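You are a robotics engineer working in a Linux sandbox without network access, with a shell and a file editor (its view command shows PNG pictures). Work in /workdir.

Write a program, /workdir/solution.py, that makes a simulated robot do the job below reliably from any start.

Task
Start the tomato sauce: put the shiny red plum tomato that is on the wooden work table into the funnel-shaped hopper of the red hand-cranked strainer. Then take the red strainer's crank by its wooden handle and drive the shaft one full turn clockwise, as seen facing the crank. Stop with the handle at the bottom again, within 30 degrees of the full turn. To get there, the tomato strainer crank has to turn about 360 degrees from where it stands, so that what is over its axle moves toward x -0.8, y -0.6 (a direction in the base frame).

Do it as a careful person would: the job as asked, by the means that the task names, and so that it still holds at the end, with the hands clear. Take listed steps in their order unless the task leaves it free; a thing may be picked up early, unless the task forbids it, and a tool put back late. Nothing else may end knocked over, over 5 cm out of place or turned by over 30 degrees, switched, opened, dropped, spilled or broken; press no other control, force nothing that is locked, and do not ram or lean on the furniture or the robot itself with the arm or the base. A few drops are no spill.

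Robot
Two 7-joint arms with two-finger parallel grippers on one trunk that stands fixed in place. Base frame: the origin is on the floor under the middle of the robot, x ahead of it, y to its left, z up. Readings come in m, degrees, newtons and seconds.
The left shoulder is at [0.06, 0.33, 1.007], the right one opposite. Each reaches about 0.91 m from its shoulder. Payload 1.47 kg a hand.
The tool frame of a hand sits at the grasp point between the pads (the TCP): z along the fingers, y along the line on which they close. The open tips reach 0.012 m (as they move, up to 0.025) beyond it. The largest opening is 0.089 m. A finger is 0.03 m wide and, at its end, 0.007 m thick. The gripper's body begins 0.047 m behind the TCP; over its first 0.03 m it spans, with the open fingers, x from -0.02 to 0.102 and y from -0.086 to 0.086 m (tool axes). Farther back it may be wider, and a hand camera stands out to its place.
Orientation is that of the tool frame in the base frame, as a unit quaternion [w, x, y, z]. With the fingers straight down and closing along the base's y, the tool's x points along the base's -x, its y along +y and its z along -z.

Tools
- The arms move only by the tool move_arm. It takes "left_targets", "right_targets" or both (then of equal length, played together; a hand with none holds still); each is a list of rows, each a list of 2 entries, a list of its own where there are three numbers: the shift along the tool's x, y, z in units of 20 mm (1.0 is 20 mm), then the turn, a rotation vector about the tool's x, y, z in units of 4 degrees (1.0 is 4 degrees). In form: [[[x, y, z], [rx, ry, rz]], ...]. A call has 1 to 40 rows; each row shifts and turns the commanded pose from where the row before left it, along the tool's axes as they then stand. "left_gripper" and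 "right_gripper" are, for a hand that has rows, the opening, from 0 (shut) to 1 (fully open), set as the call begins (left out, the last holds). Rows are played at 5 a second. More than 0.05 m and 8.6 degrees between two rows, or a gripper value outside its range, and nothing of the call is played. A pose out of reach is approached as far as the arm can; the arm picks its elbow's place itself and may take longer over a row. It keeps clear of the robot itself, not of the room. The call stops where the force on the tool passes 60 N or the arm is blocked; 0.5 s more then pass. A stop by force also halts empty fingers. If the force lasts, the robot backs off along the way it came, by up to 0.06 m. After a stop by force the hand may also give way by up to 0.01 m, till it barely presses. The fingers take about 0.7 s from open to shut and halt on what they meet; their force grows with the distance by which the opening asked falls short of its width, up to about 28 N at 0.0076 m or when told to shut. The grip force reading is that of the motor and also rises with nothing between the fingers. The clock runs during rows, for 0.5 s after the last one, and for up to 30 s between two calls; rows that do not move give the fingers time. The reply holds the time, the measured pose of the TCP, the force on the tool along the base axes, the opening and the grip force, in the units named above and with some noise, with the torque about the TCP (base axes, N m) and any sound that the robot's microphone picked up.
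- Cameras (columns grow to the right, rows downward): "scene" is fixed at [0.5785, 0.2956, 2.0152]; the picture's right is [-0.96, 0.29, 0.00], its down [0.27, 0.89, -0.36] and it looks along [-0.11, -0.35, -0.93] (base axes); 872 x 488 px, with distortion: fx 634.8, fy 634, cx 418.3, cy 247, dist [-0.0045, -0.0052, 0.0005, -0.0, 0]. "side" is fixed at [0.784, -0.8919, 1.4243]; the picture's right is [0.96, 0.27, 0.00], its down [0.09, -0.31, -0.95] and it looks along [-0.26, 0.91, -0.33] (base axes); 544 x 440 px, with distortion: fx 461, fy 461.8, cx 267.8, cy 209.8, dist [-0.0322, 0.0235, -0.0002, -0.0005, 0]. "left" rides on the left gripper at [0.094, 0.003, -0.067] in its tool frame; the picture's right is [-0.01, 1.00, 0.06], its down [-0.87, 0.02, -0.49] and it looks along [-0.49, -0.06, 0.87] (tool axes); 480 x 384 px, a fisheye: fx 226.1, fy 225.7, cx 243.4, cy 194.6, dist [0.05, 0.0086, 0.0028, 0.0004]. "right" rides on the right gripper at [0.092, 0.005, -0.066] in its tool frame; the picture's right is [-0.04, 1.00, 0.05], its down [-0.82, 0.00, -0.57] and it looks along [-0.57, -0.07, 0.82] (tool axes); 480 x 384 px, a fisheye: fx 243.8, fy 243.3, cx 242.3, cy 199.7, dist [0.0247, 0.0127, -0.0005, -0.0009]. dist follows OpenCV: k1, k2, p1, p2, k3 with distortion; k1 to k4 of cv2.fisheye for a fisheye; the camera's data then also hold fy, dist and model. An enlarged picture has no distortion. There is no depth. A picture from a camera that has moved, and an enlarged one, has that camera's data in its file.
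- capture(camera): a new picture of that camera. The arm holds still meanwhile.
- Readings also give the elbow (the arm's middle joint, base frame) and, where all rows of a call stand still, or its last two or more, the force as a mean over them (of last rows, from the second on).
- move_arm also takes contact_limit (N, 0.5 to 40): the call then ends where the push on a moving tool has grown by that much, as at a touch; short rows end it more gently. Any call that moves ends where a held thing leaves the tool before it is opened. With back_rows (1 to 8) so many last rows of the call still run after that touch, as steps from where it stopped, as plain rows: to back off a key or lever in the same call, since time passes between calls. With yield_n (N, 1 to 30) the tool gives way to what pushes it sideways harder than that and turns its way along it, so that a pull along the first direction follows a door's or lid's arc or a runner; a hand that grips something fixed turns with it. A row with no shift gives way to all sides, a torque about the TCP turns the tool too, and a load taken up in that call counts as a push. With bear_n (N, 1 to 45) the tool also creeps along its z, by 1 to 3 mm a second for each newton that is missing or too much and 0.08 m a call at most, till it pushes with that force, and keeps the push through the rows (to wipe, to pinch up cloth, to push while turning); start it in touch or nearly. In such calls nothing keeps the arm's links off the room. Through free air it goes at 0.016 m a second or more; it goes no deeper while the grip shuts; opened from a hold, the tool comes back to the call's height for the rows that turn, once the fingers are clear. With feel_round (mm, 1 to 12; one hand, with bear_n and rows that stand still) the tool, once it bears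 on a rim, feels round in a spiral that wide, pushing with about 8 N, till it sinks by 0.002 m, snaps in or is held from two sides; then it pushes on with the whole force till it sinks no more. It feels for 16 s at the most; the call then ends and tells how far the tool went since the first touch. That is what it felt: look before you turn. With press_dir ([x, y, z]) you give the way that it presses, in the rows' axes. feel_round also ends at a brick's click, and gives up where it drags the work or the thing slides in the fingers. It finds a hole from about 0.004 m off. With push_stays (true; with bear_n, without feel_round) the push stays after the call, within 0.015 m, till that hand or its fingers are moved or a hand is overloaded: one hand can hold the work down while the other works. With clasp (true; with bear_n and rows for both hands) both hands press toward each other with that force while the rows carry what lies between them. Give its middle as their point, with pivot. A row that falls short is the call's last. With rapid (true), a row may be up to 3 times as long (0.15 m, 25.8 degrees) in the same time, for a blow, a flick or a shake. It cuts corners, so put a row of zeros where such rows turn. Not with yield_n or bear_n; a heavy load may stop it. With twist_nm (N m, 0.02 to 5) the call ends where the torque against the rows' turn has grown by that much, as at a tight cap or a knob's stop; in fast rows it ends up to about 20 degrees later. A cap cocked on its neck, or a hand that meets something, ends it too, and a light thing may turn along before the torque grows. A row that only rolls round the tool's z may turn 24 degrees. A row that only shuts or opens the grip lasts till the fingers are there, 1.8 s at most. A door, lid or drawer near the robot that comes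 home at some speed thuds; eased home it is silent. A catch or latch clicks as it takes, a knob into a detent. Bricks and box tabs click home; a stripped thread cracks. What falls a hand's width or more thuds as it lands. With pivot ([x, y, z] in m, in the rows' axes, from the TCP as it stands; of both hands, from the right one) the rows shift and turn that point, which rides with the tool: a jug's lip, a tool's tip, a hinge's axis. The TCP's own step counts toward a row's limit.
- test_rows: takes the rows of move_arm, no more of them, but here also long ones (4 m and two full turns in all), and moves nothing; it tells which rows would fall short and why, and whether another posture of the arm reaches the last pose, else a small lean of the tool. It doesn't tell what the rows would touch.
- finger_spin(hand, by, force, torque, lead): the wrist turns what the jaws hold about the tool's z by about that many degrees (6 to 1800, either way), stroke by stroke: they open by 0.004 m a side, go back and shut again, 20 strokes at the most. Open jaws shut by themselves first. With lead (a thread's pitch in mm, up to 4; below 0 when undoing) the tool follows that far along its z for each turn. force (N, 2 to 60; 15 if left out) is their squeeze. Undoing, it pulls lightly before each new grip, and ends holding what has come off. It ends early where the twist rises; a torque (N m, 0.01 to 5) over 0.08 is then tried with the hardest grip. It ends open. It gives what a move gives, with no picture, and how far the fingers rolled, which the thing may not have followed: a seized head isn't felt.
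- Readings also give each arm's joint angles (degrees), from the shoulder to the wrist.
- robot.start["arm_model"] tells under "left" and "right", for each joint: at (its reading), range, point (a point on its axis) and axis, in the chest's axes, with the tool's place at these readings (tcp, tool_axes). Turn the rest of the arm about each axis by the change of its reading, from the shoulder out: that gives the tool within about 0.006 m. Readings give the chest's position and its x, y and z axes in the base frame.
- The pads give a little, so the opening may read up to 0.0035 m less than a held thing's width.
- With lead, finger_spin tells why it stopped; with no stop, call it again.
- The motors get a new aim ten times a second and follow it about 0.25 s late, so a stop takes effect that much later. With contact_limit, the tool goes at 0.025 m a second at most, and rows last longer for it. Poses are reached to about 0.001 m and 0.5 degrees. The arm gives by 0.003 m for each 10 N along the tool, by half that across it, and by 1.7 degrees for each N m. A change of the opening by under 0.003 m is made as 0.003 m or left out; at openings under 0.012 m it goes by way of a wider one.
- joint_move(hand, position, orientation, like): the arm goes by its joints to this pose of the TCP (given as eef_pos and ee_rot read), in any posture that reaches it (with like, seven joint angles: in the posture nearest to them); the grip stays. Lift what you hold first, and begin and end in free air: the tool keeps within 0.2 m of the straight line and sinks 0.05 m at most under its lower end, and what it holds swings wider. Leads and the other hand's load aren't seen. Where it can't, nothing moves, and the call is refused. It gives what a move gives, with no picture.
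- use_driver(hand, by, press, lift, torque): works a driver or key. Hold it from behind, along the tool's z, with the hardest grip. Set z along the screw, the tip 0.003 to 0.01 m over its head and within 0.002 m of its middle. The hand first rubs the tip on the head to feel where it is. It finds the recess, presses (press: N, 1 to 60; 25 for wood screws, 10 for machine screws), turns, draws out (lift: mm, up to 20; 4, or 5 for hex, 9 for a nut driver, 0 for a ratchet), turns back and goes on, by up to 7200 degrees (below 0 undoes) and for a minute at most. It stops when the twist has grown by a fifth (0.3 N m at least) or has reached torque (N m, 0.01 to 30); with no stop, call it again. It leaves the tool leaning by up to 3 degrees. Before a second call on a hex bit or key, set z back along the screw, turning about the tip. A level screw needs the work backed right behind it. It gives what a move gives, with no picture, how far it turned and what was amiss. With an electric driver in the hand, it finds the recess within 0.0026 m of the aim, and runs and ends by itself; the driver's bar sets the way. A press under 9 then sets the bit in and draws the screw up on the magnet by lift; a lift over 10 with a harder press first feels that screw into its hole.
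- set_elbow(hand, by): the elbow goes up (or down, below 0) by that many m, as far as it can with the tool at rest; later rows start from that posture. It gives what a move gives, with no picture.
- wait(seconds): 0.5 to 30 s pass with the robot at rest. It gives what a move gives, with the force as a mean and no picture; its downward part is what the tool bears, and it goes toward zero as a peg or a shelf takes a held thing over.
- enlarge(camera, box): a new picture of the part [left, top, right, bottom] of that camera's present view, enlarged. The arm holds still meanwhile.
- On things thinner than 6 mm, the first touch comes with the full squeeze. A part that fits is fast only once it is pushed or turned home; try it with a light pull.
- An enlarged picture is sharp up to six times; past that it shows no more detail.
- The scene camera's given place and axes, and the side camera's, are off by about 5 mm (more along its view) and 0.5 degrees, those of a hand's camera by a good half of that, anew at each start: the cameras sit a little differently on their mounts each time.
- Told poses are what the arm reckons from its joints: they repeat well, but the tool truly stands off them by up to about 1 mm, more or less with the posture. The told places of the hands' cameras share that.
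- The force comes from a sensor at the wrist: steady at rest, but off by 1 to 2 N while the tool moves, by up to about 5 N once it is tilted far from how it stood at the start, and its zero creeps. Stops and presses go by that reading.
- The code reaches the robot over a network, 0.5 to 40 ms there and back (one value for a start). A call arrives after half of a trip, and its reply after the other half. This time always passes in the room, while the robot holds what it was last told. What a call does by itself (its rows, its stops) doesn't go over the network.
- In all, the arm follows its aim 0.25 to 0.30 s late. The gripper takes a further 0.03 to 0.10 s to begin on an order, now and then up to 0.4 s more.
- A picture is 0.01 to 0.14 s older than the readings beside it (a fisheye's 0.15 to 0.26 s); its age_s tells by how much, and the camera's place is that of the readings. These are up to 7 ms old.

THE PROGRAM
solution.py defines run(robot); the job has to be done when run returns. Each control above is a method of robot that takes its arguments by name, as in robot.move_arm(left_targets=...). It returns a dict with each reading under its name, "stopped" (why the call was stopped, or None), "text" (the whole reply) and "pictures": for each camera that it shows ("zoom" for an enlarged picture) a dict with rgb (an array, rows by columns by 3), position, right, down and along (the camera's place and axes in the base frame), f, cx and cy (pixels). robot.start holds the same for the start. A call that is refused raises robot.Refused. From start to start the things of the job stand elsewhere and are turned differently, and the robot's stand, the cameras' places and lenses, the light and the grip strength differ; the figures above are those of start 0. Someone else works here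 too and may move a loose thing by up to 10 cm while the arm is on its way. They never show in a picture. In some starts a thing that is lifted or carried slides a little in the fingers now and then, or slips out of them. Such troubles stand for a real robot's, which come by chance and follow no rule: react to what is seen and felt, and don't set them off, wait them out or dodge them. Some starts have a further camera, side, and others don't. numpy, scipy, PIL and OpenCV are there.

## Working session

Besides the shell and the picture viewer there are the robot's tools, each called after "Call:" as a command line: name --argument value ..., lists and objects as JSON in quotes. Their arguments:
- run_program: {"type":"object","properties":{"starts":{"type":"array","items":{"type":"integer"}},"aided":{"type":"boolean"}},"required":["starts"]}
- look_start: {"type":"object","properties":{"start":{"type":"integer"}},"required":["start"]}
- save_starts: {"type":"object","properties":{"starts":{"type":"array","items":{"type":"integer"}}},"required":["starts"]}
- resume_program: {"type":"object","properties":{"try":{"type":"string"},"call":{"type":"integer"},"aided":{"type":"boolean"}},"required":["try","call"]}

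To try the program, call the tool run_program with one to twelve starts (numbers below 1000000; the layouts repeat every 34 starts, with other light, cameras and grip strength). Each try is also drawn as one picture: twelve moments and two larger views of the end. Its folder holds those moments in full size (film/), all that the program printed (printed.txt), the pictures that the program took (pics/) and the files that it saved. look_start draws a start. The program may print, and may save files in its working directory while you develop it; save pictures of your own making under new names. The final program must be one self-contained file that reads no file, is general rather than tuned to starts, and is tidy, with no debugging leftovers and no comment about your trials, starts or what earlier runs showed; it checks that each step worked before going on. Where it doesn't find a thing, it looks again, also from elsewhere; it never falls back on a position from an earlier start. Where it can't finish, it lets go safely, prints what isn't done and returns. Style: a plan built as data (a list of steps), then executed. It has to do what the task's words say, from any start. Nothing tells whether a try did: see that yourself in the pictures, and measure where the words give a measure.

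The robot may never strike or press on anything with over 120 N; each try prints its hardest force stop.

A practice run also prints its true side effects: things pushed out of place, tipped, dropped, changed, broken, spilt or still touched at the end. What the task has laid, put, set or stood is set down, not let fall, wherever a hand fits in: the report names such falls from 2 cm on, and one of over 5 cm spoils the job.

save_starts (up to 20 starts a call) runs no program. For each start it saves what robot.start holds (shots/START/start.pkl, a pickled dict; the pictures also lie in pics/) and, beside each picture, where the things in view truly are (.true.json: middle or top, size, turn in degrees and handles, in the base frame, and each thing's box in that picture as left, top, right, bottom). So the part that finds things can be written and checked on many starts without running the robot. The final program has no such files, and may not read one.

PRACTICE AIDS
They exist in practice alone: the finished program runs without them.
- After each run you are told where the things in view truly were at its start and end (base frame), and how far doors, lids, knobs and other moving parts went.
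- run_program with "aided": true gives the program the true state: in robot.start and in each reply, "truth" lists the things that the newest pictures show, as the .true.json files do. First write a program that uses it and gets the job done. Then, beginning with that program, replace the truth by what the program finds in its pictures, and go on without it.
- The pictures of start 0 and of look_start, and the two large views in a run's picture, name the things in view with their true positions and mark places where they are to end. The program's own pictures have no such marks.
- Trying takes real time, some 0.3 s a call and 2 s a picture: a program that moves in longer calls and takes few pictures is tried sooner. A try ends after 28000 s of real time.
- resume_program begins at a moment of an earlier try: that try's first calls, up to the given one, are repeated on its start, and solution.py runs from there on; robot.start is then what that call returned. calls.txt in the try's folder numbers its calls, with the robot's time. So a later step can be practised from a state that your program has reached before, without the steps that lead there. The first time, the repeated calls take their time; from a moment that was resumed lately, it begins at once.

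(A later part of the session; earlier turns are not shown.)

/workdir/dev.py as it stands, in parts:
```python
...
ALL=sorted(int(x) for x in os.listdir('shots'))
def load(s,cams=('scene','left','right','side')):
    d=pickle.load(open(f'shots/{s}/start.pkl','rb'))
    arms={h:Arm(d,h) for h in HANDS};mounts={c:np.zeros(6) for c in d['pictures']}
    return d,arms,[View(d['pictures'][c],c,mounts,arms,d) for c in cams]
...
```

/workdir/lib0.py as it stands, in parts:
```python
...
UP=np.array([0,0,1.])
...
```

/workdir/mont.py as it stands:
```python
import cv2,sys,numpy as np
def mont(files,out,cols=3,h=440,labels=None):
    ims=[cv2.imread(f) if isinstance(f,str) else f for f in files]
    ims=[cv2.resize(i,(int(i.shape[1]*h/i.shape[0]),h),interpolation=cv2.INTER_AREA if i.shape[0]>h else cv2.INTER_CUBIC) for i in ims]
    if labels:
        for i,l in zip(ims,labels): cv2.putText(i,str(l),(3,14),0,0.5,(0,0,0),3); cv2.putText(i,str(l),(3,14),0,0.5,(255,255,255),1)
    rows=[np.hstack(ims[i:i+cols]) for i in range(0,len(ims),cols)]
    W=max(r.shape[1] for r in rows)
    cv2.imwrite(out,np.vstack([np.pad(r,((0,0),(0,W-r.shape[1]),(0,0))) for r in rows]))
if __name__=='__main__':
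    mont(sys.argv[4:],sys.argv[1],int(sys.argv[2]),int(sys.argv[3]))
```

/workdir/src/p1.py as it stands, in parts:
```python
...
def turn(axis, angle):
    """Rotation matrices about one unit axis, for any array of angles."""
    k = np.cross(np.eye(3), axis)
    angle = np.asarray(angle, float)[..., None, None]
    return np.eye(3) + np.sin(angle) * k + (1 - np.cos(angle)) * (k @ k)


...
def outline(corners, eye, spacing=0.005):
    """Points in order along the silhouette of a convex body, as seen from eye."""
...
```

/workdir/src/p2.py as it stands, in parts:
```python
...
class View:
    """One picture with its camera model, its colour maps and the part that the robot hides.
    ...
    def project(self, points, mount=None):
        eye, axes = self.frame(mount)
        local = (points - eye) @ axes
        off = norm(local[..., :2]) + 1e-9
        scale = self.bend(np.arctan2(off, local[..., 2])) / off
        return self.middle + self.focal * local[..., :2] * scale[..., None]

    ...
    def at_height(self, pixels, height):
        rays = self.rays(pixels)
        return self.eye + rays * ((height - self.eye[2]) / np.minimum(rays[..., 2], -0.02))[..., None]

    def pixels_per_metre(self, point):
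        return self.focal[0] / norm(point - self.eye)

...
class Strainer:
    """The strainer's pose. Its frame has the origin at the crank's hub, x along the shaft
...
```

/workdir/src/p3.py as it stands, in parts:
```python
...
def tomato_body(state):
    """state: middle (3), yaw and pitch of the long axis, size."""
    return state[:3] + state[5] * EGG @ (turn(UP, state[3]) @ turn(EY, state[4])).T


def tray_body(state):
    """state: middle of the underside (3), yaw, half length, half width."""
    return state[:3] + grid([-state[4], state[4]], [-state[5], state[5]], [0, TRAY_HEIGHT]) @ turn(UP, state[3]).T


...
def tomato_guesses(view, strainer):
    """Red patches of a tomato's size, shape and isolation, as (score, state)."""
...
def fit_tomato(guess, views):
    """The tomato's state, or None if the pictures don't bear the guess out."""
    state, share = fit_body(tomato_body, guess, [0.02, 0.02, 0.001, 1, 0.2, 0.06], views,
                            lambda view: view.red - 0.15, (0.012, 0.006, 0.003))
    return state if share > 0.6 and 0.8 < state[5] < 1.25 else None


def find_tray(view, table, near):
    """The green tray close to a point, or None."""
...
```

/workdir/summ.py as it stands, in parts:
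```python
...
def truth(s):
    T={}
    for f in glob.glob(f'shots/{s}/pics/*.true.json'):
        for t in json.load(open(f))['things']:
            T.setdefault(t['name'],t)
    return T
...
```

```bash
cd /workdir && cat dev.py t9.py t5.py t7.py; cat solution.py
```

```text
import glob,pickle,os,time,json
exec(''.join(open(f).read() for f in sorted(glob.glob('/workdir/src/p*.py'))))
from summ import truth
from mont import mont
ALL=sorted(int(x) for x in os.listdir('shots'))
def load(s,cams=('scene','left','right','side')):
    d=pickle.load(open(f'shots/{s}/start.pkl','rb'))
    arms={h:Arm(d,h) for h in HANDS};mounts={c:np.zeros(6) for c in d['pictures']}
    return d,arms,[View(d['pictures'][c],c,mounts,arms,d) for c in cams]
def true_strainer(s):
    T=truth(s%34);c=T['tomato strainer crank'];a=np.array(T['tomato strainer hopper']['top'])-c['handles'][0]
    a=unit(a*[1,1,0])+2*unit(np.array(c['axis']))
    return Strainer(np.r_[c['pivot'],np.arctan2(a[1],a[0]),0,1])
def draw(v,S,tol=0.003,size=440,half=0.2):
    c=v.project(S.world(np.array([.08,0,-.03])));h=half*v.pixels_per_metre(S.hub);k=size/2/h
    M=np.array([[k,0,size/2-k*c[0]],[0,k,size/2-k*c[1]]])
    im=v.rgb[...,::-1].copy();im[~v.free]=im[~v.free]*.6+[90,40,0]
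    o=cv2.warpAffine(np.uint8(im.clip(0,255)),M,(size,size),flags=cv2.INTER_CUBIC)
    rows=S.match(v,tol)
    for r in rows:
        u=M@np.r_[v.project(S.world(r[:3],S.crank*r[3])),1]
        cv2.circle(o,tuple(np.int32(u.round())),1,(0,255,0) if r[8] else (255,0,255),-1)
    return o
from dev import *
import sys
np.set_printoptions(suppress=True,linewidth=200)
cache=pickle.load(open('fits.pkl','rb'))
for s in map(int,sys.argv[1:]):
    d,arms,V=load(s,('scene','left','right'))
    S=Strainer(cache[s][0]);V[0].mounts.update(cache[s][1]);v=V[0]
    tom=fit_tomato(max(tomato_guesses(v,S),key=lambda g:g[0])[1],[v]);tray=find_tray(v,S.table,tom);bowl=find_bowl(V,S)
    B=[f(x) for f,x in ((tray_body,tray),(bowl_body,bowl)) if x is not None]+S.bodies()
    room=Room(S,find_posts(V,S,B),tray,bowl,tom)
    t=time.time();PL={h:Planner(arms[h],read_joints(d,h),room) for h in HANDS}
    P={h:PL[h].pick(tom) for h in HANDS};t1=time.time()
    C={h:PL[h].crank(0,2*np.pi) for h in HANDS};t2=time.time()
    f=lambda P:' '.join('%.1f'%p['cost'] if p else '-' for p in P.values())
    o=f'{s} pick {f(P)}'
    h=min(HANDS,key=lambda h:P[h]['cost'] if P[h] else 1e9);p=P[h]
    if p:
        R=p['pose'][1];o+=' tilt %d off %d lift %.0f q%s carry %.1f lean %d'%(np.arccos(-R[2,2])/DEG,np.arcsin(abs(R[:,1]@heading(tom[3])))/DEG,1e3*(p['pose'][0]+.008*R[:,2]-tom[:3])[2],np.int32(p['posture']/DEG),p['carry']['cost'],np.arccos(-p['carry']['drop'][1][2,2])/DEG+.1)
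    h=min(HANDS,key=lambda h:C[h]['cost'] if C[h] else 1e9);c=C[h];o+=f' | crank {f(C)}'
    if c: R=S.axes.T@arms[h].pose(c['posture'])[1];o+=' lean %d roll %d cam %s q%s'%(np.arcsin(R[0,2])/DEG+.1,np.arctan2(R[1,2],-R[2,2])/DEG,'out' if R[0,0]<0 else 'in',np.int32(c['posture']/DEG))
    print(' '.join(o.split()),'%.0f %.0fs'%(t1-t,t2-t1),flush=True)
from dev import *
import sys
cams=sys.argv[1].split(',');E=[]
for s in ALL:
    d,arms,V=load(s,cams)
    C=search_strainer(V);T=true_strainer(s)
    if not C: print(s,'none');continue
    S,n=fit_strainer(C[0],V,(0.025,0.015,0.009))
    t=time.time();c=find_crank(S,V);t=time.time()-t
    S,n=fit_strainer(S.turned(c or 0),V,(0.005,0.003))
    e=S.state-T.state;e[3]=(e[3]+np.pi)%(2*np.pi)-np.pi;e=e*[1e3,1e3,1e3,57.3,57.3,100];E.append(e)
    if np.any(np.abs(e)>[5,5,5,1,2,1]) or c is None or n[:,1].sum()<.75*n[:,0].sum(): print(s,e.round(1),c,n.astype(int).tolist(),round(t,1))
print(np.mean(E,0).round(2),np.std(E,0).round(2))
from dev import *
import sys
cache=pickle.load(open('fits.pkl','rb'));ims=[];L=[]
for s in [7,41,75,109,0,1,2,5,12,13,14,16,21,22,25,27,29,30,32,46,48,56,59,61]:
    d,arms,V=load(s,('scene','left','right'))
    S=Strainer(cache[s][0]);V[0].mounts.update(cache[s][1]);v=V[0]
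    tom=max(tomato_guesses(v,S),key=lambda g:g[0])[1];tray=find_tray(v,S.table,tom);bowl=find_bowl(V,S)
    B=[f(x) for f,x in ((tray_body,tray),(bowl_body,bowl)) if x is not None]+S.bodies()
    P=find_posts(V,S,B)
    o=np.full((300,240,3),255,np.uint8);px=lambda p:np.int32(S.local(p)[...,:2]*[200,-200]+[60,200])
    for b in B: cv2.polylines(o,[cv2.convexHull(px(b))],True,(0,0,0))
    for h in HANDS: cv2.circle(o,tuple(px(arms[h].shoulder)),8,(0,0,0))
    for p in P:
        c=cv2.applyColorMap(np.uint8([[min(255,(p[2]-S.table)/.46*255)]]),cv2.COLORMAP_JET)[0,0].tolist()
        cv2.rectangle(o,tuple(px(p)-2),tuple(px(p)+1),c,-1)
    cv2.circle(o,(int(60+.117*200),int(200-.3*200)),5,(255,0,255));o[0]=0;o[:,0]=0
    ims.append(o);L.append(s)
mont(ims,'pics/b.png',8,300,L)
ims=[]
for s,c in [(16,'side'),(30,'side'),(8,'scene')]:
    d,arms,V=load(s,(c,));v=V[0];o=cv2.resize(np.uint8(v.rgb[...,::-1]),None,fx=2,fy=2)
    for h in HANDS:
        for p,r in zip(arms[h].body(read_joints(d,h)),arms[h].radii): cv2.circle(o,tuple(np.int32(2*v.project(p))),int(2*r*v.focal[0]/((p-v.eye)@v.told_axes[:,2])),(0,0,255),2)
    ims.append(o)
mont(ims,'pics/c.png',3,450);a,b=cv2.imread('pics/b.png'),cv2.imread('pics/c.png');cv2.imwrite('pics/a.png',np.vstack([a,cv2.resize(b,(a.shape[1],450))]))
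import numpy as np, pickle, cv2
from scipy.spatial.transform import Rotation as Rot
UP=np.array([0,0,1.])
def unit(v):
    v=np.asarray(v,float); return v/np.linalg.norm(v)
def q2R(q): return Rot.from_quat([q[1],q[2],q[3],q[0]]).as_matrix()
def R2q(R):
    x,y,z,w=Rot.from_matrix(R).as_quat(); return [float(w),float(x),float(y),float(z)]
def rot(ax,deg): return Rot.from_rotvec(unit(ax)*np.radians(deg)).as_matrix()
def frame(z,y):
    z=unit(z); y=unit(y-z*(y@z)); return np.column_stack([np.cross(y,z),y,z])
def rows_through(p,R,poses,step=0.03,turn=7):
    rows=[]
    for p1,R1 in poses:
        rv=Rot.from_matrix(R.T@R1).as_rotvec()
        n=max(1,int(np.ceil(max(np.linalg.norm(p1-p)/step,np.degrees(np.linalg.norm(rv))/turn))))
        dR=Rot.from_rotvec(rv/n).as_matrix(); d=(p1-p)/n
        for i in range(n):
            rows.append([(R.T@d/0.02).tolist(),(np.degrees(rv/n)/4).tolist()]); R=R@dR
        p=p1
    return rows
class Bot:
    def __init__(s,robot): s.r=robot; s.last=robot.start; s.log=[]
    def pose(s,h): return np.array(s.last[h+'_eef_pos']),q2R(s.last[h+'_ee_rot'])
    def show(s,h,tag=''):
        r=s.last
        s.log.append((tag,h,{k:v for k,v in r.items() if k!='pictures'}))
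        extra=[l for l in r['text'].split('\n') if not l.startswith(('t:','left_','right_','chest','left joints allow','right joints allow'))]
        print(tag,r['t'],r[h+'_eef_pos'],'F',r[h+'_ft_force'],'T',r[h+'_torque'],'o',r[h+'_opening'],r[h+'_grip_force'],'q',r[h+'_joint angles'],r['stopped'] or '',extra or '')
    def go(s,h,poses,grip=None,step=0.03,turn=7,tag='',still=0,**kw):
        rows=rows_through(*s.pose(h),poses,step,turn)+[[[0,0,0],[0,0,0]]]*still
        for i in range(0,len(rows),40):
            a={h+'_targets':rows[i:i+40]}
            if grip is not None: a[h+'_gripper']=grip
            s.last=s.r.move_arm(**a,**kw); s.show(h,tag)
            if s.last['stopped']: break
        return s.last
    def grip(s,h,g,n=5,tag='grip'):
        s.last=s.r.move_arm(**{h+'_targets':[[[0,0,0],[0,0,0]]]*n,h+'_gripper':g}); s.show(h,tag)
def project(c,P):
    P=np.asarray(P,float); d=P-np.array(c['position'])
    x,y,z=d@np.array(c['right']),d@np.array(c['down']),d@np.array(c['along'])
    k=c.get('dist'); m=c.get('model')
    if m=='fisheye':
        r=np.hypot(x,y)+1e-12; t=np.arctan2(r,z); td=t*(1+k[0]*t**2+k[1]*t**4+k[2]*t**6+k[3]*t**8); u,v=x/r*td,y/r*td
    else:
        u,v=x/z,y/z
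        if m:
            r2=u*u+v*v; g=1+k[0]*r2+k[1]*r2**2+k[4]*r2**3
            u,v=u*g+2*k[2]*u*v+k[3]*(r2+2*u*u),v*g+k[2]*(r2+2*v*v)+2*k[3]*u*v
    return np.stack([c['cx']+c['f']*u,c['cy']+c.get('fy',c['f'])*v],-1)
class Kin:
    def __init__(s,m,chest=(0,0,1.007)):
        s.at=np.radians(m['at']); s.lim=np.radians(m['range']); s.pt=np.array(m['point'])+chest; s.ax=np.array([unit(a) for a in m['axis']]); s.tcp=np.array(m['tcp'])+chest; s.R=np.array(m['tool_axes']).T
    def fk(s,q):
        R=np.eye(3);t=np.zeros(3);P=[];A=[]
        for i in range(7):
            P.append(R@s.pt[i]+t);A.append(R@s.ax[i])
            Ri=Rot.from_rotvec(s.ax[i]*(q[i]-s.at[i])).as_matrix()
            t=R@(s.pt[i]-Ri@s.pt[i])+t;R=R@Ri
        p=R@s.tcp+t;P=np.array(P);A=np.array(A)
        return p,R@s.R,np.vstack([np.cross(A,p-P).T,A.T]),P
def ik(K,p,R,q,it=60):
    for i in range(it):
        pp,RR,J,_=K.fk(q)
        e=np.r_[p-pp,Rot.from_matrix(R@RR.T).as_rotvec()]
        if np.abs(e).max()<1e-4: return q
        d=J.T@np.linalg.solve(J@J.T+1e-3*np.eye(6),e); d*=min(1,0.4/np.abs(d).max())
        q=np.clip(q+d,K.lim[:,0],K.lim[:,1])
    return None
def run(robot):
    b=Bot(robot)
    T={t['name']:t for t in robot.start['truth']}
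    c=T['tomato strainer crank'];a=unit(c['axis']);piv=np.array(c['pivot']);s=np.cross(UP,a)
    hop=np.array(T['tomato strainer hopper']['top']);tom=np.array(T['plum tomato']['centre'])
    def zoom(P,half=45,cam='side'):
        u=project(robot.start['pictures'][cam],P); return robot.enlarge(camera=cam,box=[int(u[0]-half),int(u[1]-half),int(u[0]+half),min(438,int(u[1]+half))])
    def tr(r,n):
        print('   ',[{k:v for k,v in t.items() if k in('centre','now','tilt','yaw','size','foot_top_z')} for t in r['truth'] if n in t['name']])
    K=Kin(robot.start['arm_model']['right'])
    r=unit((tom-[.06,-.33,0])*[1,1,0]); d=rot(UP,-30)@r
    R=frame(np.sin(.55)*d-np.cos(.55)*UP,-np.cross(UP,d))
    g=tom-0.012*R[:,2]
    P=g+0.25*UP-0.1*r
    q=K.at.copy();q[6]=0;q[0]=0.2;q=ik(K,P,R,q);print(np.degrees(q))
    b.last=robot.joint_move(hand='right',position=P.tolist(),orientation=R2q(R),like=np.degrees(q).tolist()); b.show('right','jm')
    robot.capture(camera='right')
    b.go('right',[(g-0.08*R[:,2],R)],grip=0.75)
    print(robot.capture(camera='right')['truth'])
    b.go('right',[(g,R)],contact_limit=6); zoom(tom); robot.capture(camera='right')
    for o in (0.052,0.049,0.046,0.043,0.040,0.037,0.03,0): b.grip('right',o/0.089,4)
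    tr(zoom(tom),'plum')
    b.go('right',[(g+0.06*UP,R),(P,R)]); tr(robot.capture(camera='right'),'plum')
    r=unit((hop-[.06,-.33,0])*[1,1,0]);R2=frame(np.sin(.25)*r-np.cos(.25)*UP,-np.cross(UP,r))
    b.go('right',[(P+0.07*UP-0.03*r,R),(hop+0.14*UP,R2)]);robot.capture(camera='right')
    b.go('right',[(hop+0.06*UP,R2)])
    b.go('right',[(hop+0.02*UP,R2)],contact_limit=4,step=0.003);tr(zoom(hop),'plum');robot.capture(camera='right')
    b.grip('right',0.056/0.089);tr(zoom(hop,cam='scene',half=70),'plum')
    b.go('right',[(hop+0.14*UP,R2)]);tr(robot.capture(camera='right'),'plum')
    b.go('right',[(np.array([0.45,-0.25,1.25]),R2)])
    K=Kin(robot.start['arm_model']['left'])
    phi=np.radians(25);R=rot(a,-10)@frame(np.sin(phi)*a-np.cos(phi)*UP,s)
    H=lambda th:piv-0.058*a+0.115*(-np.cos(th)*UP+np.sin(th)*s)
    P=H(0)-0.12*a+0.25*UP
    q=K.at.copy();q[6]=2.4;q=ik(K,P,R,q);print(np.degrees(q))
    b.last=robot.joint_move(hand='left',position=P.tolist(),orientation=R2q(R),like=np.degrees(q).tolist()); b.show('left','jm')
    robot.capture(camera='left')
    b.go('left',[(H(0)-0.07*R[:,2],R)],grip=0.6);robot.capture(camera='left')
    b.go('left',[(H(0),R)]);robot.capture(camera='left')
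    b.grip('left',0);robot.capture(camera='left')
    for k in range(12):
        b.go('left',[(H(t),R) for t in np.radians(np.arange(k*30+5,k*30+31,5))],tag='c%d'%(k*30+30))
        if b.last['stopped']: break
        tr(robot.capture(camera='left'),'crank')
    b.grip('left',0.6)
    b.go('left',[(b.pose('left')[0]-0.1*R[:,2],R)],grip=0.6)
    pickle.dump(b.log,open('log.pkl','wb'))
```

```bash
cd /workdir && export OMP_NUM_THREADS=1 OPENBLAS_NUM_THREADS=1; (timeout 570 python t5.py scene,left,right > /tmp/t5.out 2>&1 &) ; cat summ.py mont.py; cat runs/005/*/printed.txt | cut -c1-700 | head -60; ls runs/005/*; python - <<'E'
from dev import *
for s in (0,12,14):
    for k,v in truth(s).items(): print(s,k,{a:b for a,b in v.items() if a not in('box','name')})
E
```

```text
import pickle,json,glob,sys,os
import numpy as np
def truth(s):
    T={}
    for f in glob.glob(f'shots/{s}/pics/*.true.json'):
        for t in json.load(open(f))['things']:
            T.setdefault(t['name'],t)
    return T
if __name__=='__main__':
  for s in sorted(int(x) for x in os.listdir('shots')):
    d=pickle.load(open(f'shots/{s}/start.pkl','rb'))
    T=truth(s)
    t=T.get('plum tomato',{});h=T['tomato strainer hopper'];c=T['tomato strainer crank']
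    print(s,list(d['pictures']),d['pictures']['scene']['position'],d['pictures']['scene']['rgb'].shape,d['left_eef_pos'],d['right_eef_pos'])
    print('   tom',t.get('centre'),t.get('size'),t.get('yaw'),t.get('tilt'),'| hop',h['top'],h['size'],h['yaw'],'| crank',c['pivot'],c['axis'],c['handles'],c['now'], [k for k in T if k not in('plum tomato','tomato strainer hopper','tomato strainer crank')])
import cv2,sys,numpy as np
def mont(files,out,cols=3,h=440,labels=None):
    ims=[cv2.imread(f) if isinstance(f,str) else f for f in files]
    ims=[cv2.resize(i,(int(i.shape[1]*h/i.shape[0]),h),interpolation=cv2.INTER_AREA if i.shape[0]>h else cv2.INTER_CUBIC) for i in ims]
    if labels:
        for i,l in zip(ims,labels): cv2.putText(i,str(l),(3,14),0,0.5,(0,0,0),3); cv2.putText(i,str(l),(3,14),0,0.5,(255,255,255),1)
    rows=[np.hstack(ims[i:i+cols]) for i in range(0,len(ims),cols)]
    W=max(r.shape[1] for r in rows)
    cv2.imwrite(out,np.vstack([np.pad(r,((0,0),(0,W-r.shape[1]),(0,0))) for r in rows]))
if __name__=='__main__':
    mont(sys.argv[4:],sys.argv[1],int(sys.argv[2]),int(sys.argv[3]))
0 plum tomato {'centre': [0.828, -0.204, 0.881], 'size': [0.04, 0.058, 0.04], 'yaw': -136.0, 'tilt': 17, 'foot_top_z': [0.852, 0.909]}
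0 tomato strainer hopper {'top': [0.513, 0.084, 1.066], 'size': [0.08, 0.08], 'yaw': 40.0}
0 tomato strainer crank {'centre': [0.448, 0.163, 0.948], 'handles': [[0.433, 0.18, 0.917]], 'moves': 'turns', 'axis': [0.64, -0.77, 0.0], 'pivot': [0.468, 0.138, 1.032], 'now': 0.0, 'shut_open': [0.0, 360.0]}
12 plum tomato {'centre': [0.407, -0.791, 0.882], 'size': [0.042, 0.061, 0.042], 'yaw': -173.0, 'tilt': 17, 'foot_top_z': [0.852, 0.912]}
12 tomato strainer hopper {'top': [0.436, -0.273, 1.067], 'size': [0.08, 0.08], 'yaw': -1.0}
12 tomato strainer crank {'centre': [0.438, -0.171, 0.949], 'handles': [[0.438, -0.148, 0.918]], 'moves': 'turns', 'axis': [-0.01, -1.0, 0.0], 'pivot': [0.437, -0.203, 1.033], 'now': 0.0, 'shut_open': [0.0, 360.0]}
14 plum tomato {'centre': [0.374, -0.89, 0.874], 'size': [0.04, 0.058, 0.04], 'yaw': 180.0, 'tilt': 17, 'foot_top_z': [0.846, 0.902]}
14 tomato strainer hopper {'top': [0.428, -0.272, 1.06], 'size': [0.08, 0.08], 'yaw': -2.0}
14 tomato strainer crank {'centre': [0.432, -0.17, 0.942], 'handles': [[0.432, -0.147, 0.911]], 'moves': 'turns', 'axis': [-0.04, -1.0, 0.0], 'pivot': [0.43, -0.202, 1.026], 'now': 0.0, 'shut_open': [0.0, 360.0]}cat: 'runs/005/*/printed.txt': No such file or directory
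ls: cannot access 'runs/005/*': No such file or directory
```

View /workdir/start0/pics/000_scene.png

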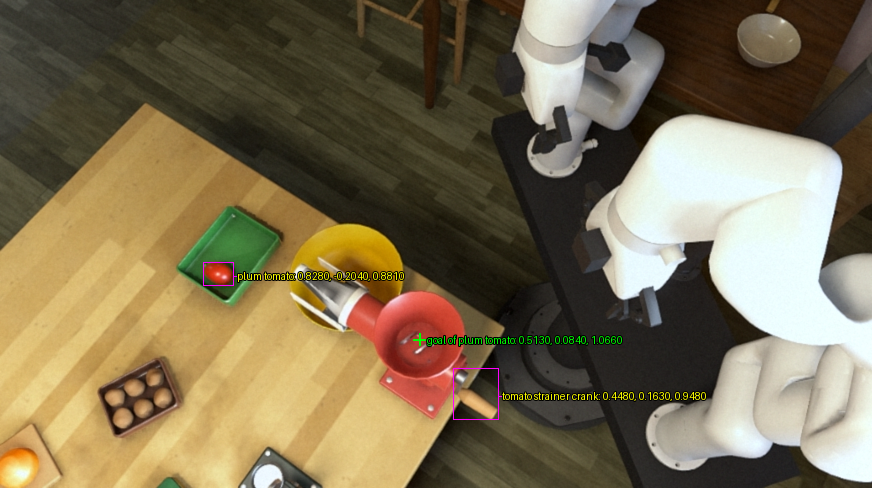

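```bash
cd /workdir && ls runs runs/*005* runs/*005*/*; cat runs/*005*/printed.txt | cut -c1-420 | head -34
```

```text
runs/005_start0/calls.txt
runs/005_start0/film.png
runs/005_start0/log.pkl
runs/005_start0/printed.txt
runs/005_start0/solution.py

runs:
003_start0
004_start0
005_start0

runs/005_start0:
calls.txt
film
film.png
log.pkl
pics
printed.txt
solution.py

runs/005_start0/film:
00_0s.png
01_6s.png
02_12s.png
03_23s.png
04_29s.png
05_36s.png
06_46s.png
07_51s.png
08_57s.png
09_68s.png
10_73s.png
11_77s.png

runs/005_start0/pics:
000_left.json
000_left.png
000_right.json
000_right.png
000_scene.json
000_scene.png
000_side.json
000_side.png
002_right.json
002_right.png
005_right.json
005_right.png
007_zoom.json
007_zoom.png
008_right.json
008_right.png
020_zoom.json
020_zoom.png
022_right.json
022_right.png
025_right.json
025_right.png
028_zoom.json
028_zoom.png
029_right.json
029_right.png
032_zoom.json
032_zoom.png
034_right.json
034_right.png
038_left.json
038_left.png
040_left.json
040_left.png
042_left.json
042_left.png
045_left.json
045_left.png
047_left.json
047_left.png
049_left.json
049_left.png
052_left.json
052_left.png
054_left.json
054_left.png
056_left.json
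056_left.png
059_left.json
059_left.png
061_left.json
061_left.png
063_left.json
063_left.png
066_left.json
066_left.png
068_left.json
068_left.png
070_left.json
070_left.png
073_left.json
073_left.png
[ 11.40115302  20.14169933   4.7020529   73.13730601 -22.24701501
  62.17157802  42.30674936]
jm 4.3 [0.7231, -0.2179, 1.1414] F [0.4, 0.2, 0.4] T [-0.01, 0.07, -0.01] o 0.0888 0.0 q [13.0, 20.0, 2.6, 73.2, -21.4, 62.0, 41.8]  
 6.3 [0.7834, -0.1864, 0.9615] F [-0.2, -0.2, 0.8] T [0.04, 0.02, 0.02] o 0.0668 0.0 q [15.4, 36.9, -0.2, 76.2, -26.4, 43.5, 51.4]  
[{'name': 'plum tomato', 'centre': [0.828, -0.204, 0.881], 'size': [0.04, 0.058, 0.04], 'yaw': -136.0, 'tilt': 17, 'foot_top_z': [0.852, 0.909]}, {'name': 'tomato strainer hopper', 'top': [0.513, 0.084, 1.066], 'size': [0.08, 0.08], 'yaw': 40.0}, {'name': 'tomato strainer crank', 'centre': [0.448, 0.163, 0.948], 'handles': [[0.433, 0.18, 0.917]], 'moves': 'turns', 'axis': [0.64, -0.77, 0.0], 'pivot': [0.468, 0.138, 1
 10.2 [0.8219, -0.2016, 0.8899] F [0.4, -0.3, 0.2] T [0.03, 0.08, -0.01] o 0.0668 0.0 q [13.3, 49.2, -0.8, 67.4, -25.6, 39.4, 50.1]  
grip 11.8 [0.8217, -0.2016, 0.8887] F [0.5, -0.3, 0.2] T [0.04, 0.09, 0.01] o 0.052 0.1 q [13.3, 49.2, -0.8, 67.4, -25.6, 39.3, 50.1]  
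grip 13.2 [0.8217, -0.2016, 0.8888] F [0.7, -0.5, 0.4] T [0.05, 0.11, 0.01] o 0.0488 0.0 q [13.3, 49.2, -0.8, 67.4, -25.6, 39.4, 50.1]  
grip 14.6 [0.8217, -0.2018, 0.8891] F [0.4, -0.7, 0.9] T [0.01, 0.08, 0.01] o 0.046 0.5 q [13.3, 49.2, -0.8, 67.4, -25.6, 39.4, 50.1]  
grip 16.0 [0.8215, -0.2021, 0.8893] F [0.3, -0.6, 1.0] T [0.01, 0.1, 0.01] o 0.0432 0.3 q [13.3, 49.2, -0.8, 67.4, -25.7, 39.5, 50.1]  
grip 17.6 [0.8215, -0.202, 0.8898] F [0.7, -0.3, 2.4] T [0.03, 0.06, 0.0] o 0.042 4.1 q [13.4, 49.1, -0.8, 67.4, -25.7, 39.4, 50.1]  
grip 19.2 [0.8217, -0.2018, 0.8899] F [0.4, -0.4, 2.8] T [0.03, 0.06, 0.0] o 0.0408 10.3 q [13.4, 49.1, -0.9, 67.5, -25.7, 39.3, 50.2]  
grip 21.3 [0.8215, -0.2017, 0.8903] F [0.4, -0.2, 2.8] T [-0.04, 0.01, -0.02] o 0.0368 16.4 q [13.3, 49.2, -0.7, 67.1, -25.5, 39.9, 49.9]  
grip 22.7 [0.8214, -0.2016, 0.8904] F [0.2, -0.2, 2.7] T [-0.03, 0.02, -0.02] o 0.0352 22.8 q [13.3, 49.1, -0.8, 67.3, -25.6, 39.7, 50.0]  
    [{'centre': [0.828, -0.206, 0.879], 'size': [0.04, 0.058, 0.04], 'yaw': -133.0, 'tilt': 26, 'foot_top_z': [0.85, 0.908]}]
 25.7 [0.7239, -0.2185, 1.1396] F [0.4, 0.0, -0.2] T [0.0, 0.06, -0.02] o 0.0335 23.8 q [11.4, 20.0, 4.4, 73.7, -22.0, 61.5, 42.2]  
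    [{'centre': [0.73, -0.223, 1.129], 'size': [0.04, 0.058, 0.04], 'yaw': -130.0, 'tilt': 27, 'foot_top_z': [1.1, 1.158]}]
 29.5 [0.5143, 0.0847, 1.206] F [0.0, -0.3, -0.4] T [0.04, 0.0, 0.02] o 0.0335 23.7 q [31.2, 29.0, 22.4, 42.8, -12.2, 95.7, 4.8]  
 30.7 [0.5137, 0.0834, 1.1264] F [0.3, -0.4, -0.3] T [0.05, 0.06, 0.03] o 0.0335 24.0 q [24.7, 18.1, 23.0, 73.5, -8.2, 75.5, 4.7]  
 33.7 [0.5129, 0.085, 1.0994] F [0.3, -0.3, 0.3] T [0.03, 0.06, 0.02] o 0.0331 23.5 q [24.0, 16.9, 23.0, 79.6, -7.7, 70.3, 4.2] stopped in row 12 (right hand): the force on the tool changed by as much as was asked; the commanded pose now lies on the row's line, as far along as the tool got ["stopped in row 12 (right hand): the force on the tool changed by as much as was asked; the commanded pose now lies on the row's
    [{'centre': [0.517, 0.086, 1.087], 'size': [0.04, 0.058, 0.04], 'yaw': -70.0, 'tilt': 24, 'foot_top_z': [1.055, 1.118]}]
grip 35.5 [0.5133, 0.0846, 1.0995] F [1.5, -1.6, 0.5] T [-0.02, 0.0, -0.02] o 0.0528 0.0 q [24.0, 16.9, 22.9, 79.5, -7.8, 70.4, 4.3]  
    [{'centre': [0.51, 0.082, 1.084], 'size': [0.04, 0.058, 0.04], 'yaw': -63.0, 'tilt': 26, 'foot_top_z': [1.055, 1.113]}]
 36.9 [0.5135, 0.0853, 1.205] F [0.7, 0.0, -0.3] T [0.0, 0.07, 0.01] o 0.0556 0.1 q [30.9, 28.4, 22.5, 43.9, -11.9, 95.1, 4.3]  
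    [{'centre': [0.51, 0.082, 1.084], 'size': [0.04, 0.058, 0.04], 'yaw': -63.0, 'tilt': 26, 'foot_top_z': [1.055, 1.113]}]
 40.0 [0.4479, -0.25, 1.2524] F [0.2, 0.3, -0.4] T [-0.04, 0.02, 0.01] o 0.0556 0.0 q [3.6, -16.7, 1.9, 89.8, 9.2, 95.4, -35.1]  
[ 25.74507593 -44.34880002 -20.48898992 124.60300088   9.24885347
  84.69830932 141.28112451]
jm 46.2 [0.3544, 0.2754, 1.1673] F [-0.1, 0.1, -0.1] T [0.0, -0.01, 0.02] o 0.0888 0.0 q [25.3, -44.3, -20.4, 124.6, 9.7, 84.7, 140.7]  
 48.3 [0.4201, 0.2132, 0.9784] F [-0.1, 0.1, 0.0] T [-0.01, -0.02, 0.01] o 0.0528 0.1 q [30.9, -29.9, -22.1, 147.3, 16.2, 48.2, 132.7]  
 49.5 [0.4303, 0.1829, 0.9169] F [0.1, -0.1, -0.3] T [0.01, 0.02, 0.01] o 0.0528 0.2 q [36.4, -20.0, -22.8, 150.4, 24.9, 35.7, 127.2]  
grip 51.4 [0.4302, 0.1827, 0.9168] F [-0.7, 0.0, -0.1] T [0.06, -0.18, -0.02] o 0.0244 27.7 q [36.4, -20.0, -22.7, 150.5, 24.9, 35.7, 127.2]  
c30 53.2 [0.4735, 0.2184, 0.9295] F [-3.4, -1.0, -3.1] T [0.25, -0.24, -0.05] o 0.0244 27.9 q [35.1, -13.6, -28.3, 141.4, 26.4, 41.8, 120.0]  
    [{'centre': [0.479, 0.189, 0.958], 'now': 29.1}]
```

```bash
cd /workdir && P=runs/005_start0/pics; python mont.py pics/a.png 4 384 $P/002_right.png $P/005_right.png $P/008_right.png $P/007_zoom.png $P/022_right.png $P/025_right.png $P/029_right.png $P/034_right.png $P/038_left.png $P/040_left.png $P/042_left.png $P/045_left.png; cat /tmp/t5.out
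```

```text
(no output)
```

View /workdir/pics/a.png

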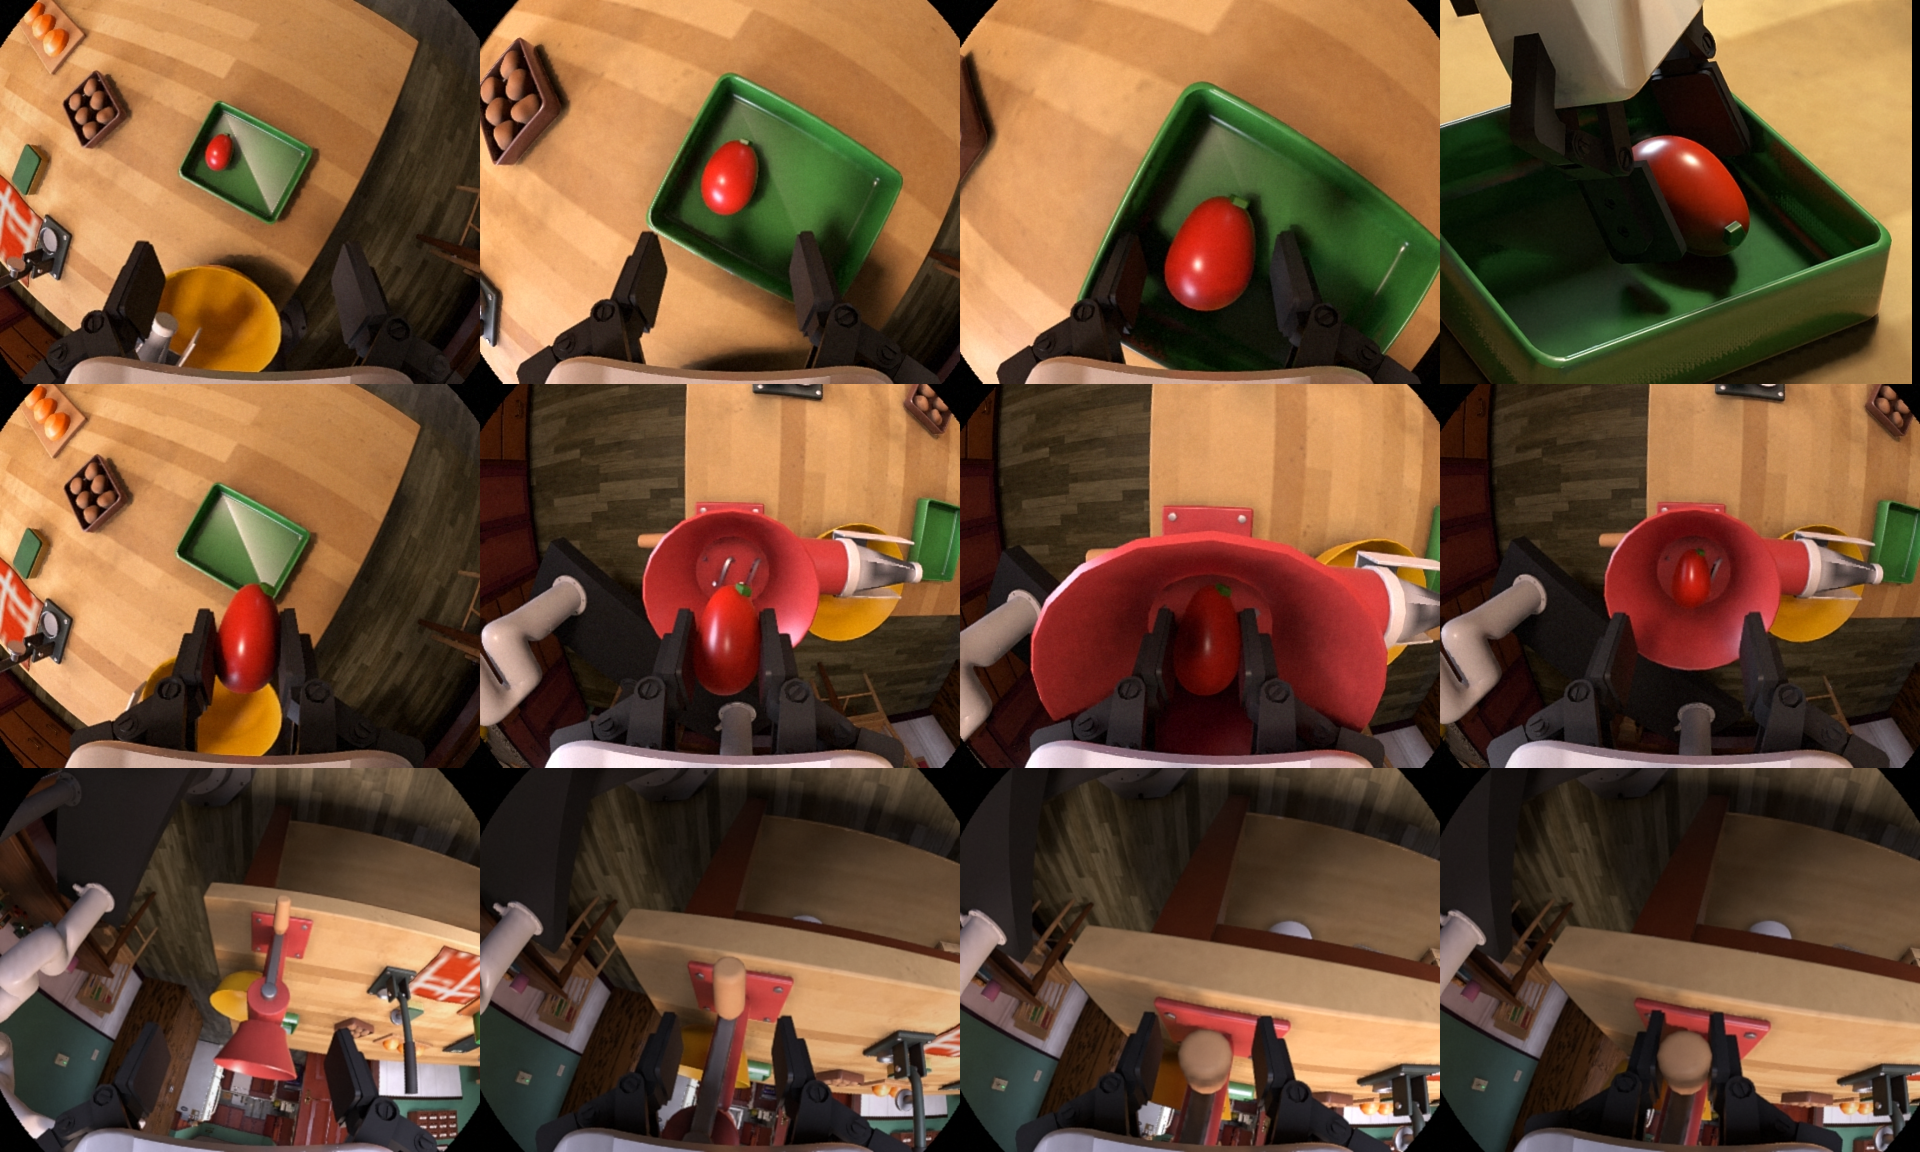

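```bash
cd /workdir && export OMP_NUM_THREADS=1 OPENBLAS_NUM_THREADS=1; cat > t10.py <<'E'
from dev import *
np.set_printoptions(suppress=True,linewidth=200,precision=3)
cache=pickle.load(open('fits.pkl','rb'))
for s in ALL[:34]:
    d,arms,V=load(s,('scene',))
    S=Strainer(cache[s][0]);V[0].mounts.update(cache[s][1]);v=V[0]
    tom=fit_tomato(max(tomato_guesses(v,S),key=lambda g:g[0])[1],[v]);tray=find_tray(v,S.table,tom)
    l=((tom[:3]-tray[:3])@turn(UP,tray[3]))[:2]
    print(s,tom[:3],'gap',tray[4:]-abs(l),'half',tray[4:],'relyaw %d'%((tom[3]-tray[3])/DEG%180),'size %.2f'%tom[5],truth(s).get('plum tomato',{}).get('size'),truth(s).get('plum tomato',{}).get('tilt'))
d,arms,V=load(0)
for n,px in (('025',(737-480,716-384)),('034',(1695-1440,718-384))):
    c=json.load(open(f'runs/005_start0/pics/{n}_right.json'));print(list(c))
    c['rgb']=cv2.imread(f'runs/005_start0/pics/{n}_right.png')[...,::-1]
    v=View(c,'right',V[0].mounts,arms,d);print(v.at_height(np.array(px,float),0.745))
E
python t10.py; cat /tmp/t5.out
```

```text
0 [ 0.825 -0.199  0.881] gap [0.035 0.055] half [0.078 0.06 ] relyaw 102 size 0.94 [0.04, 0.058, 0.04] 17
1 [ 0.846 -0.233  0.886] gap [0.034 0.034] half [0.076 0.053] relyaw 100 size 0.97 [0.037, 0.054, 0.037] 17
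2 [ 0.738 -0.078  0.879] gap [0.043 0.053] half [0.078 0.058] relyaw 91 size 0.97 [0.039, 0.057, 0.039] 17
3 [ 0.803 -0.24   0.882] gap [0.033 0.035] half [0.079 0.051] relyaw 89 size 0.97 [0.043, 0.062, 0.043] 17
4 [ 0.731 -0.16   0.876] gap [0.049 0.043] half [0.084 0.058] relyaw 94 size 0.94 [0.039, 0.056, 0.039] 20
5 [ 0.726 -0.559  0.875] gap [0.053 0.038] half [0.089 0.054] relyaw 85 size 0.92 [0.04, 0.058, 0.04] 17
6 [ 0.83  -0.279  0.897] gap [0.018 0.051] half [0.083 0.058] relyaw 104 size 1.00 [0.042, 0.061, 0.042] 17
7 [0.758 0.485 0.894] gap [0.054 0.034] half [0.059 0.08 ] relyaw 177 size 0.97 [0.04, 0.058, 0.04] 17
8 [ 0.773 -0.205  0.875] gap [0.028 0.046] half [0.086 0.06 ] relyaw 80 size 0.90 [0.04, 0.059, 0.04] 17
9 [ 0.904 -0.335  0.895] gap [0.037 0.044] half [0.085 0.052] relyaw 90 size 0.88 [0.039, 0.057, 0.039] 17
10 [ 0.872 -0.165  0.88 ] gap [0.036 0.048] half [0.081 0.054] relyaw 90 size 1.04 [0.043, 0.062, 0.043] 17
11 [ 0.903 -0.181  0.89 ] gap [0.039 0.052] half [0.075 0.059] relyaw 89 size 0.87 [0.04, 0.058, 0.04] 17
12 [ 0.408 -0.791  0.882] gap [0.037 0.055] half [0.077 0.058] relyaw 98 size 0.99 [0.042, 0.061, 0.042] 17
13 [ 0.515 -0.742  0.878] gap [0.042 0.047] half [0.077 0.054] relyaw 93 size 0.96 [0.043, 0.062, 0.043] 17
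14 [ 0.38  -0.894  0.877] gap [0.05  0.045] half [0.052 0.077] relyaw 1 size 0.95 [0.04, 0.058, 0.04] 17
15 [ 0.836 -0.145  0.88 ] gap [0.043 0.047] half [0.082 0.058] relyaw 92 size 0.92 [0.038, 0.056, 0.038] 17
16 [ 0.52  -0.659  0.895] gap [0.034 0.033] half [0.08  0.053] relyaw 92 size 1.04 [0.042, 0.061, 0.042] 17
17 [ 0.884 -0.319  0.881] gap [0.044 0.053] half [0.082 0.061] relyaw 95 size 1.03 [0.042, 0.061, 0.042] 17
18 [ 0.746 -0.113  0.886] gap [0.036 0.049] half [0.083 0.053] relyaw 87 size 0.92 [0.038, 0.054, 0.038] 17
19 [ 0.543 -0.544  0.872] gap [0.015 0.042] half [0.088 0.056] relyaw 93 size 0.95 [0.04, 0.057, 0.04] 17
20 [ 0.767 -0.097  0.878] gap [0.038 0.037] half [0.076 0.052] relyaw 93 size 0.95 [0.039, 0.056, 0.039] 17
21 [ 0.75  -0.311  0.885] gap [0.04  0.042] half [0.086 0.051] relyaw 94 size 0.88 [0.042, 0.06, 0.042] 17
22 [ 0.741 -0.385  0.875] gap [0.025 0.052] half [0.075 0.058] relyaw 96 size 0.92 [0.042, 0.061, 0.042] 17
23 [ 0.844 -0.334  0.881] gap [0.037 0.051] half [0.083 0.051] relyaw 92 size 0.90 [0.04, 0.058, 0.04] 17
24 [1.297 0.045 0.874] gap [0.029 0.052] half [0.079 0.054] relyaw 93 size 0.93 [0.043, 0.062, 0.043] 17
25 [ 0.754 -0.159  0.882] gap [0.022 0.037] half [0.078 0.057] relyaw 91 size 0.94 [0.041, 0.06, 0.041] 17
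26 [ 0.761 -0.105  0.882] gap [0.028 0.047] half [0.083 0.058] relyaw 98 size 0.94 [0.037, 0.054, 0.037] 17
27 [ 0.716 -0.253  0.882] gap [0.024 0.043] half [0.079 0.051] relyaw 90 size 0.97 [0.039, 0.056, 0.039] 17
28 [ 0.735 -0.058  0.881] gap [0.041 0.044] half [0.076 0.051] relyaw 89 size 1.00 [0.04, 0.058, 0.04] 17
29 [ 0.389 -0.849  0.899] gap [0.031 0.019] half [0.052 0.085] relyaw 9 size 1.01 [0.037, 0.054, 0.037] 17
30 [ 0.425 -0.877  0.878] gap [0.036 0.023] half [0.052 0.081] relyaw 178 size 0.94 [0.042, 0.061, 0.042] 17
31 [ 0.851 -0.232  0.886] gap [0.03  0.049] half [0.078 0.061] relyaw 92 size 0.92 [0.038, 0.055, 0.038] 17
32 [ 0.357 -0.886  0.877] gap [0.04  0.044] half [0.053 0.082] relyaw 6 size 0.87 [0.037, 0.054, 0.037] 17
33 [ 0.834 -0.295  0.881] gap [0.023 0.031] half [0.085 0.056] relyaw 86 size 0.95 [0.041, 0.06, 0.041] 17
['position', 'right', 'down', 'along', 'f', 'cx', 'cy', 'fy', 'dist', 'model', 'age_s']
[ 0.056 -0.332  0.745]
['position', 'right', 'down', 'along', 'f', 'cx', 'cy', 'fy', 'dist', 'model', 'age_s']
[ 0.047 -0.338  0.745]
```

```bash
cd /workdir && export OMP_NUM_THREADS=1 OPENBLAS_NUM_THREADS=1; cat > t11.py <<'E'
from dev import *
cache=pickle.load(open('fits.pkl','rb'));ims=[];L=[]
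for s in (6,19,25,29,30,33,22,27):
    d,arms,V=load(s,('scene','right','side'))
    S=Strainer(cache[s][0]);V[0].mounts.update(cache[s][1]);v=V[0]
    tom=fit_tomato(max(tomato_guesses(v,S),key=lambda g:g[0])[1],[v]);tray=find_tray(v,S.table,tom)
    for v in V:
        size=300;c=v.project(tray[:3]+.02*UP);h=.11*v.pixels_per_metre(tray[:3]);k=size/2/h
        M=np.array([[k,0,size/2-k*c[0]],[0,k,size/2-k*c[1]]])
        o=cv2.warpAffine(d['pictures'][v.camera]['rgb'][...,::-1].copy(),M,(size,size),flags=cv2.INTER_CUBIC)
        for b in (tray_body(tray),tomato_body(tom)):
            for p in v.project(outline(b,v.eye)): cv2.circle(o,tuple(np.int32((M@np.r_[p,1]).round())),1,(255,0,255),-1)
        ims.append(o);L.append(f'{s} {v.camera}')
mont(ims,'pics/a.png',6,300,L)
E
python t11.py; cat /tmp/t5.out
```

```text
5 [-1.9 -3.7 -5.4  0.  -0.1 -0.3] 0.0 [[167, 164], [191, 177], [235, 173]] 0.3
8 [ 3.2 -1.6 -6.4 -0.1 -0.3  0.1] 0.0 [[199, 192], [245, 243], [259, 245]] 0.5
10 [-5.6 -0.9  3.3 -0.2 -0.1 -0.3] 0.0 [[145, 143], [245, 245], [261, 245]] 0.4
20 [-5.9  1.8  2.1 -0.   0.2 -0.2] 0.026179938779914945 [[162, 155], [244, 237], [250, 225]] 0.2
28 [-1.3 -1.   5.2  0.3  0.3 -0.1] 0.0 [[153, 137], [246, 244], [248, 244]] 0.4
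29 [-5.4  1.7  6.1 -0.5 -0.8 -0.3] 0.0 [[178, 176], [105, 98], [255, 187]] 0.4
46 [-0.1  0.5  2.5  0.2  4.1  0.3] 0.05235987755982989 [[194, 142], [60, 46], [270, 183]] 0.3
47 [-4.2  1.2  6.7 -0.   0.4 -0. ] 0.026179938779914945 [[145, 142], [265, 253], [256, 226]] 0.4
48 [-6.5  1.   2.4  0.1  0.4 -0.2] 0.0 [[159, 157], [48, 47], [225, 216]] 0.4
59 [  2.6 -84.5  -2.9  77.7  19.2  -0.1] 0.34033920413889424 [[138, 71], [206, 110], [247, 118]] 0.3
65 [-1.4 -1.3 -5.1  0.8  0.9 -0. ] 0.05235987755982989 [[180, 131], [244, 231], [280, 207]] 0.4
89 [-5.5 -1.9  3.8  0.3  0.1 -0.1] 0.0 [[133, 131], [234, 230], [245, 241]] 0.5
[-1.1  -1.44 -0.1   1.    0.41 -0.02] [2.16 9.51 2.65 8.64 2.18 0.18]
```

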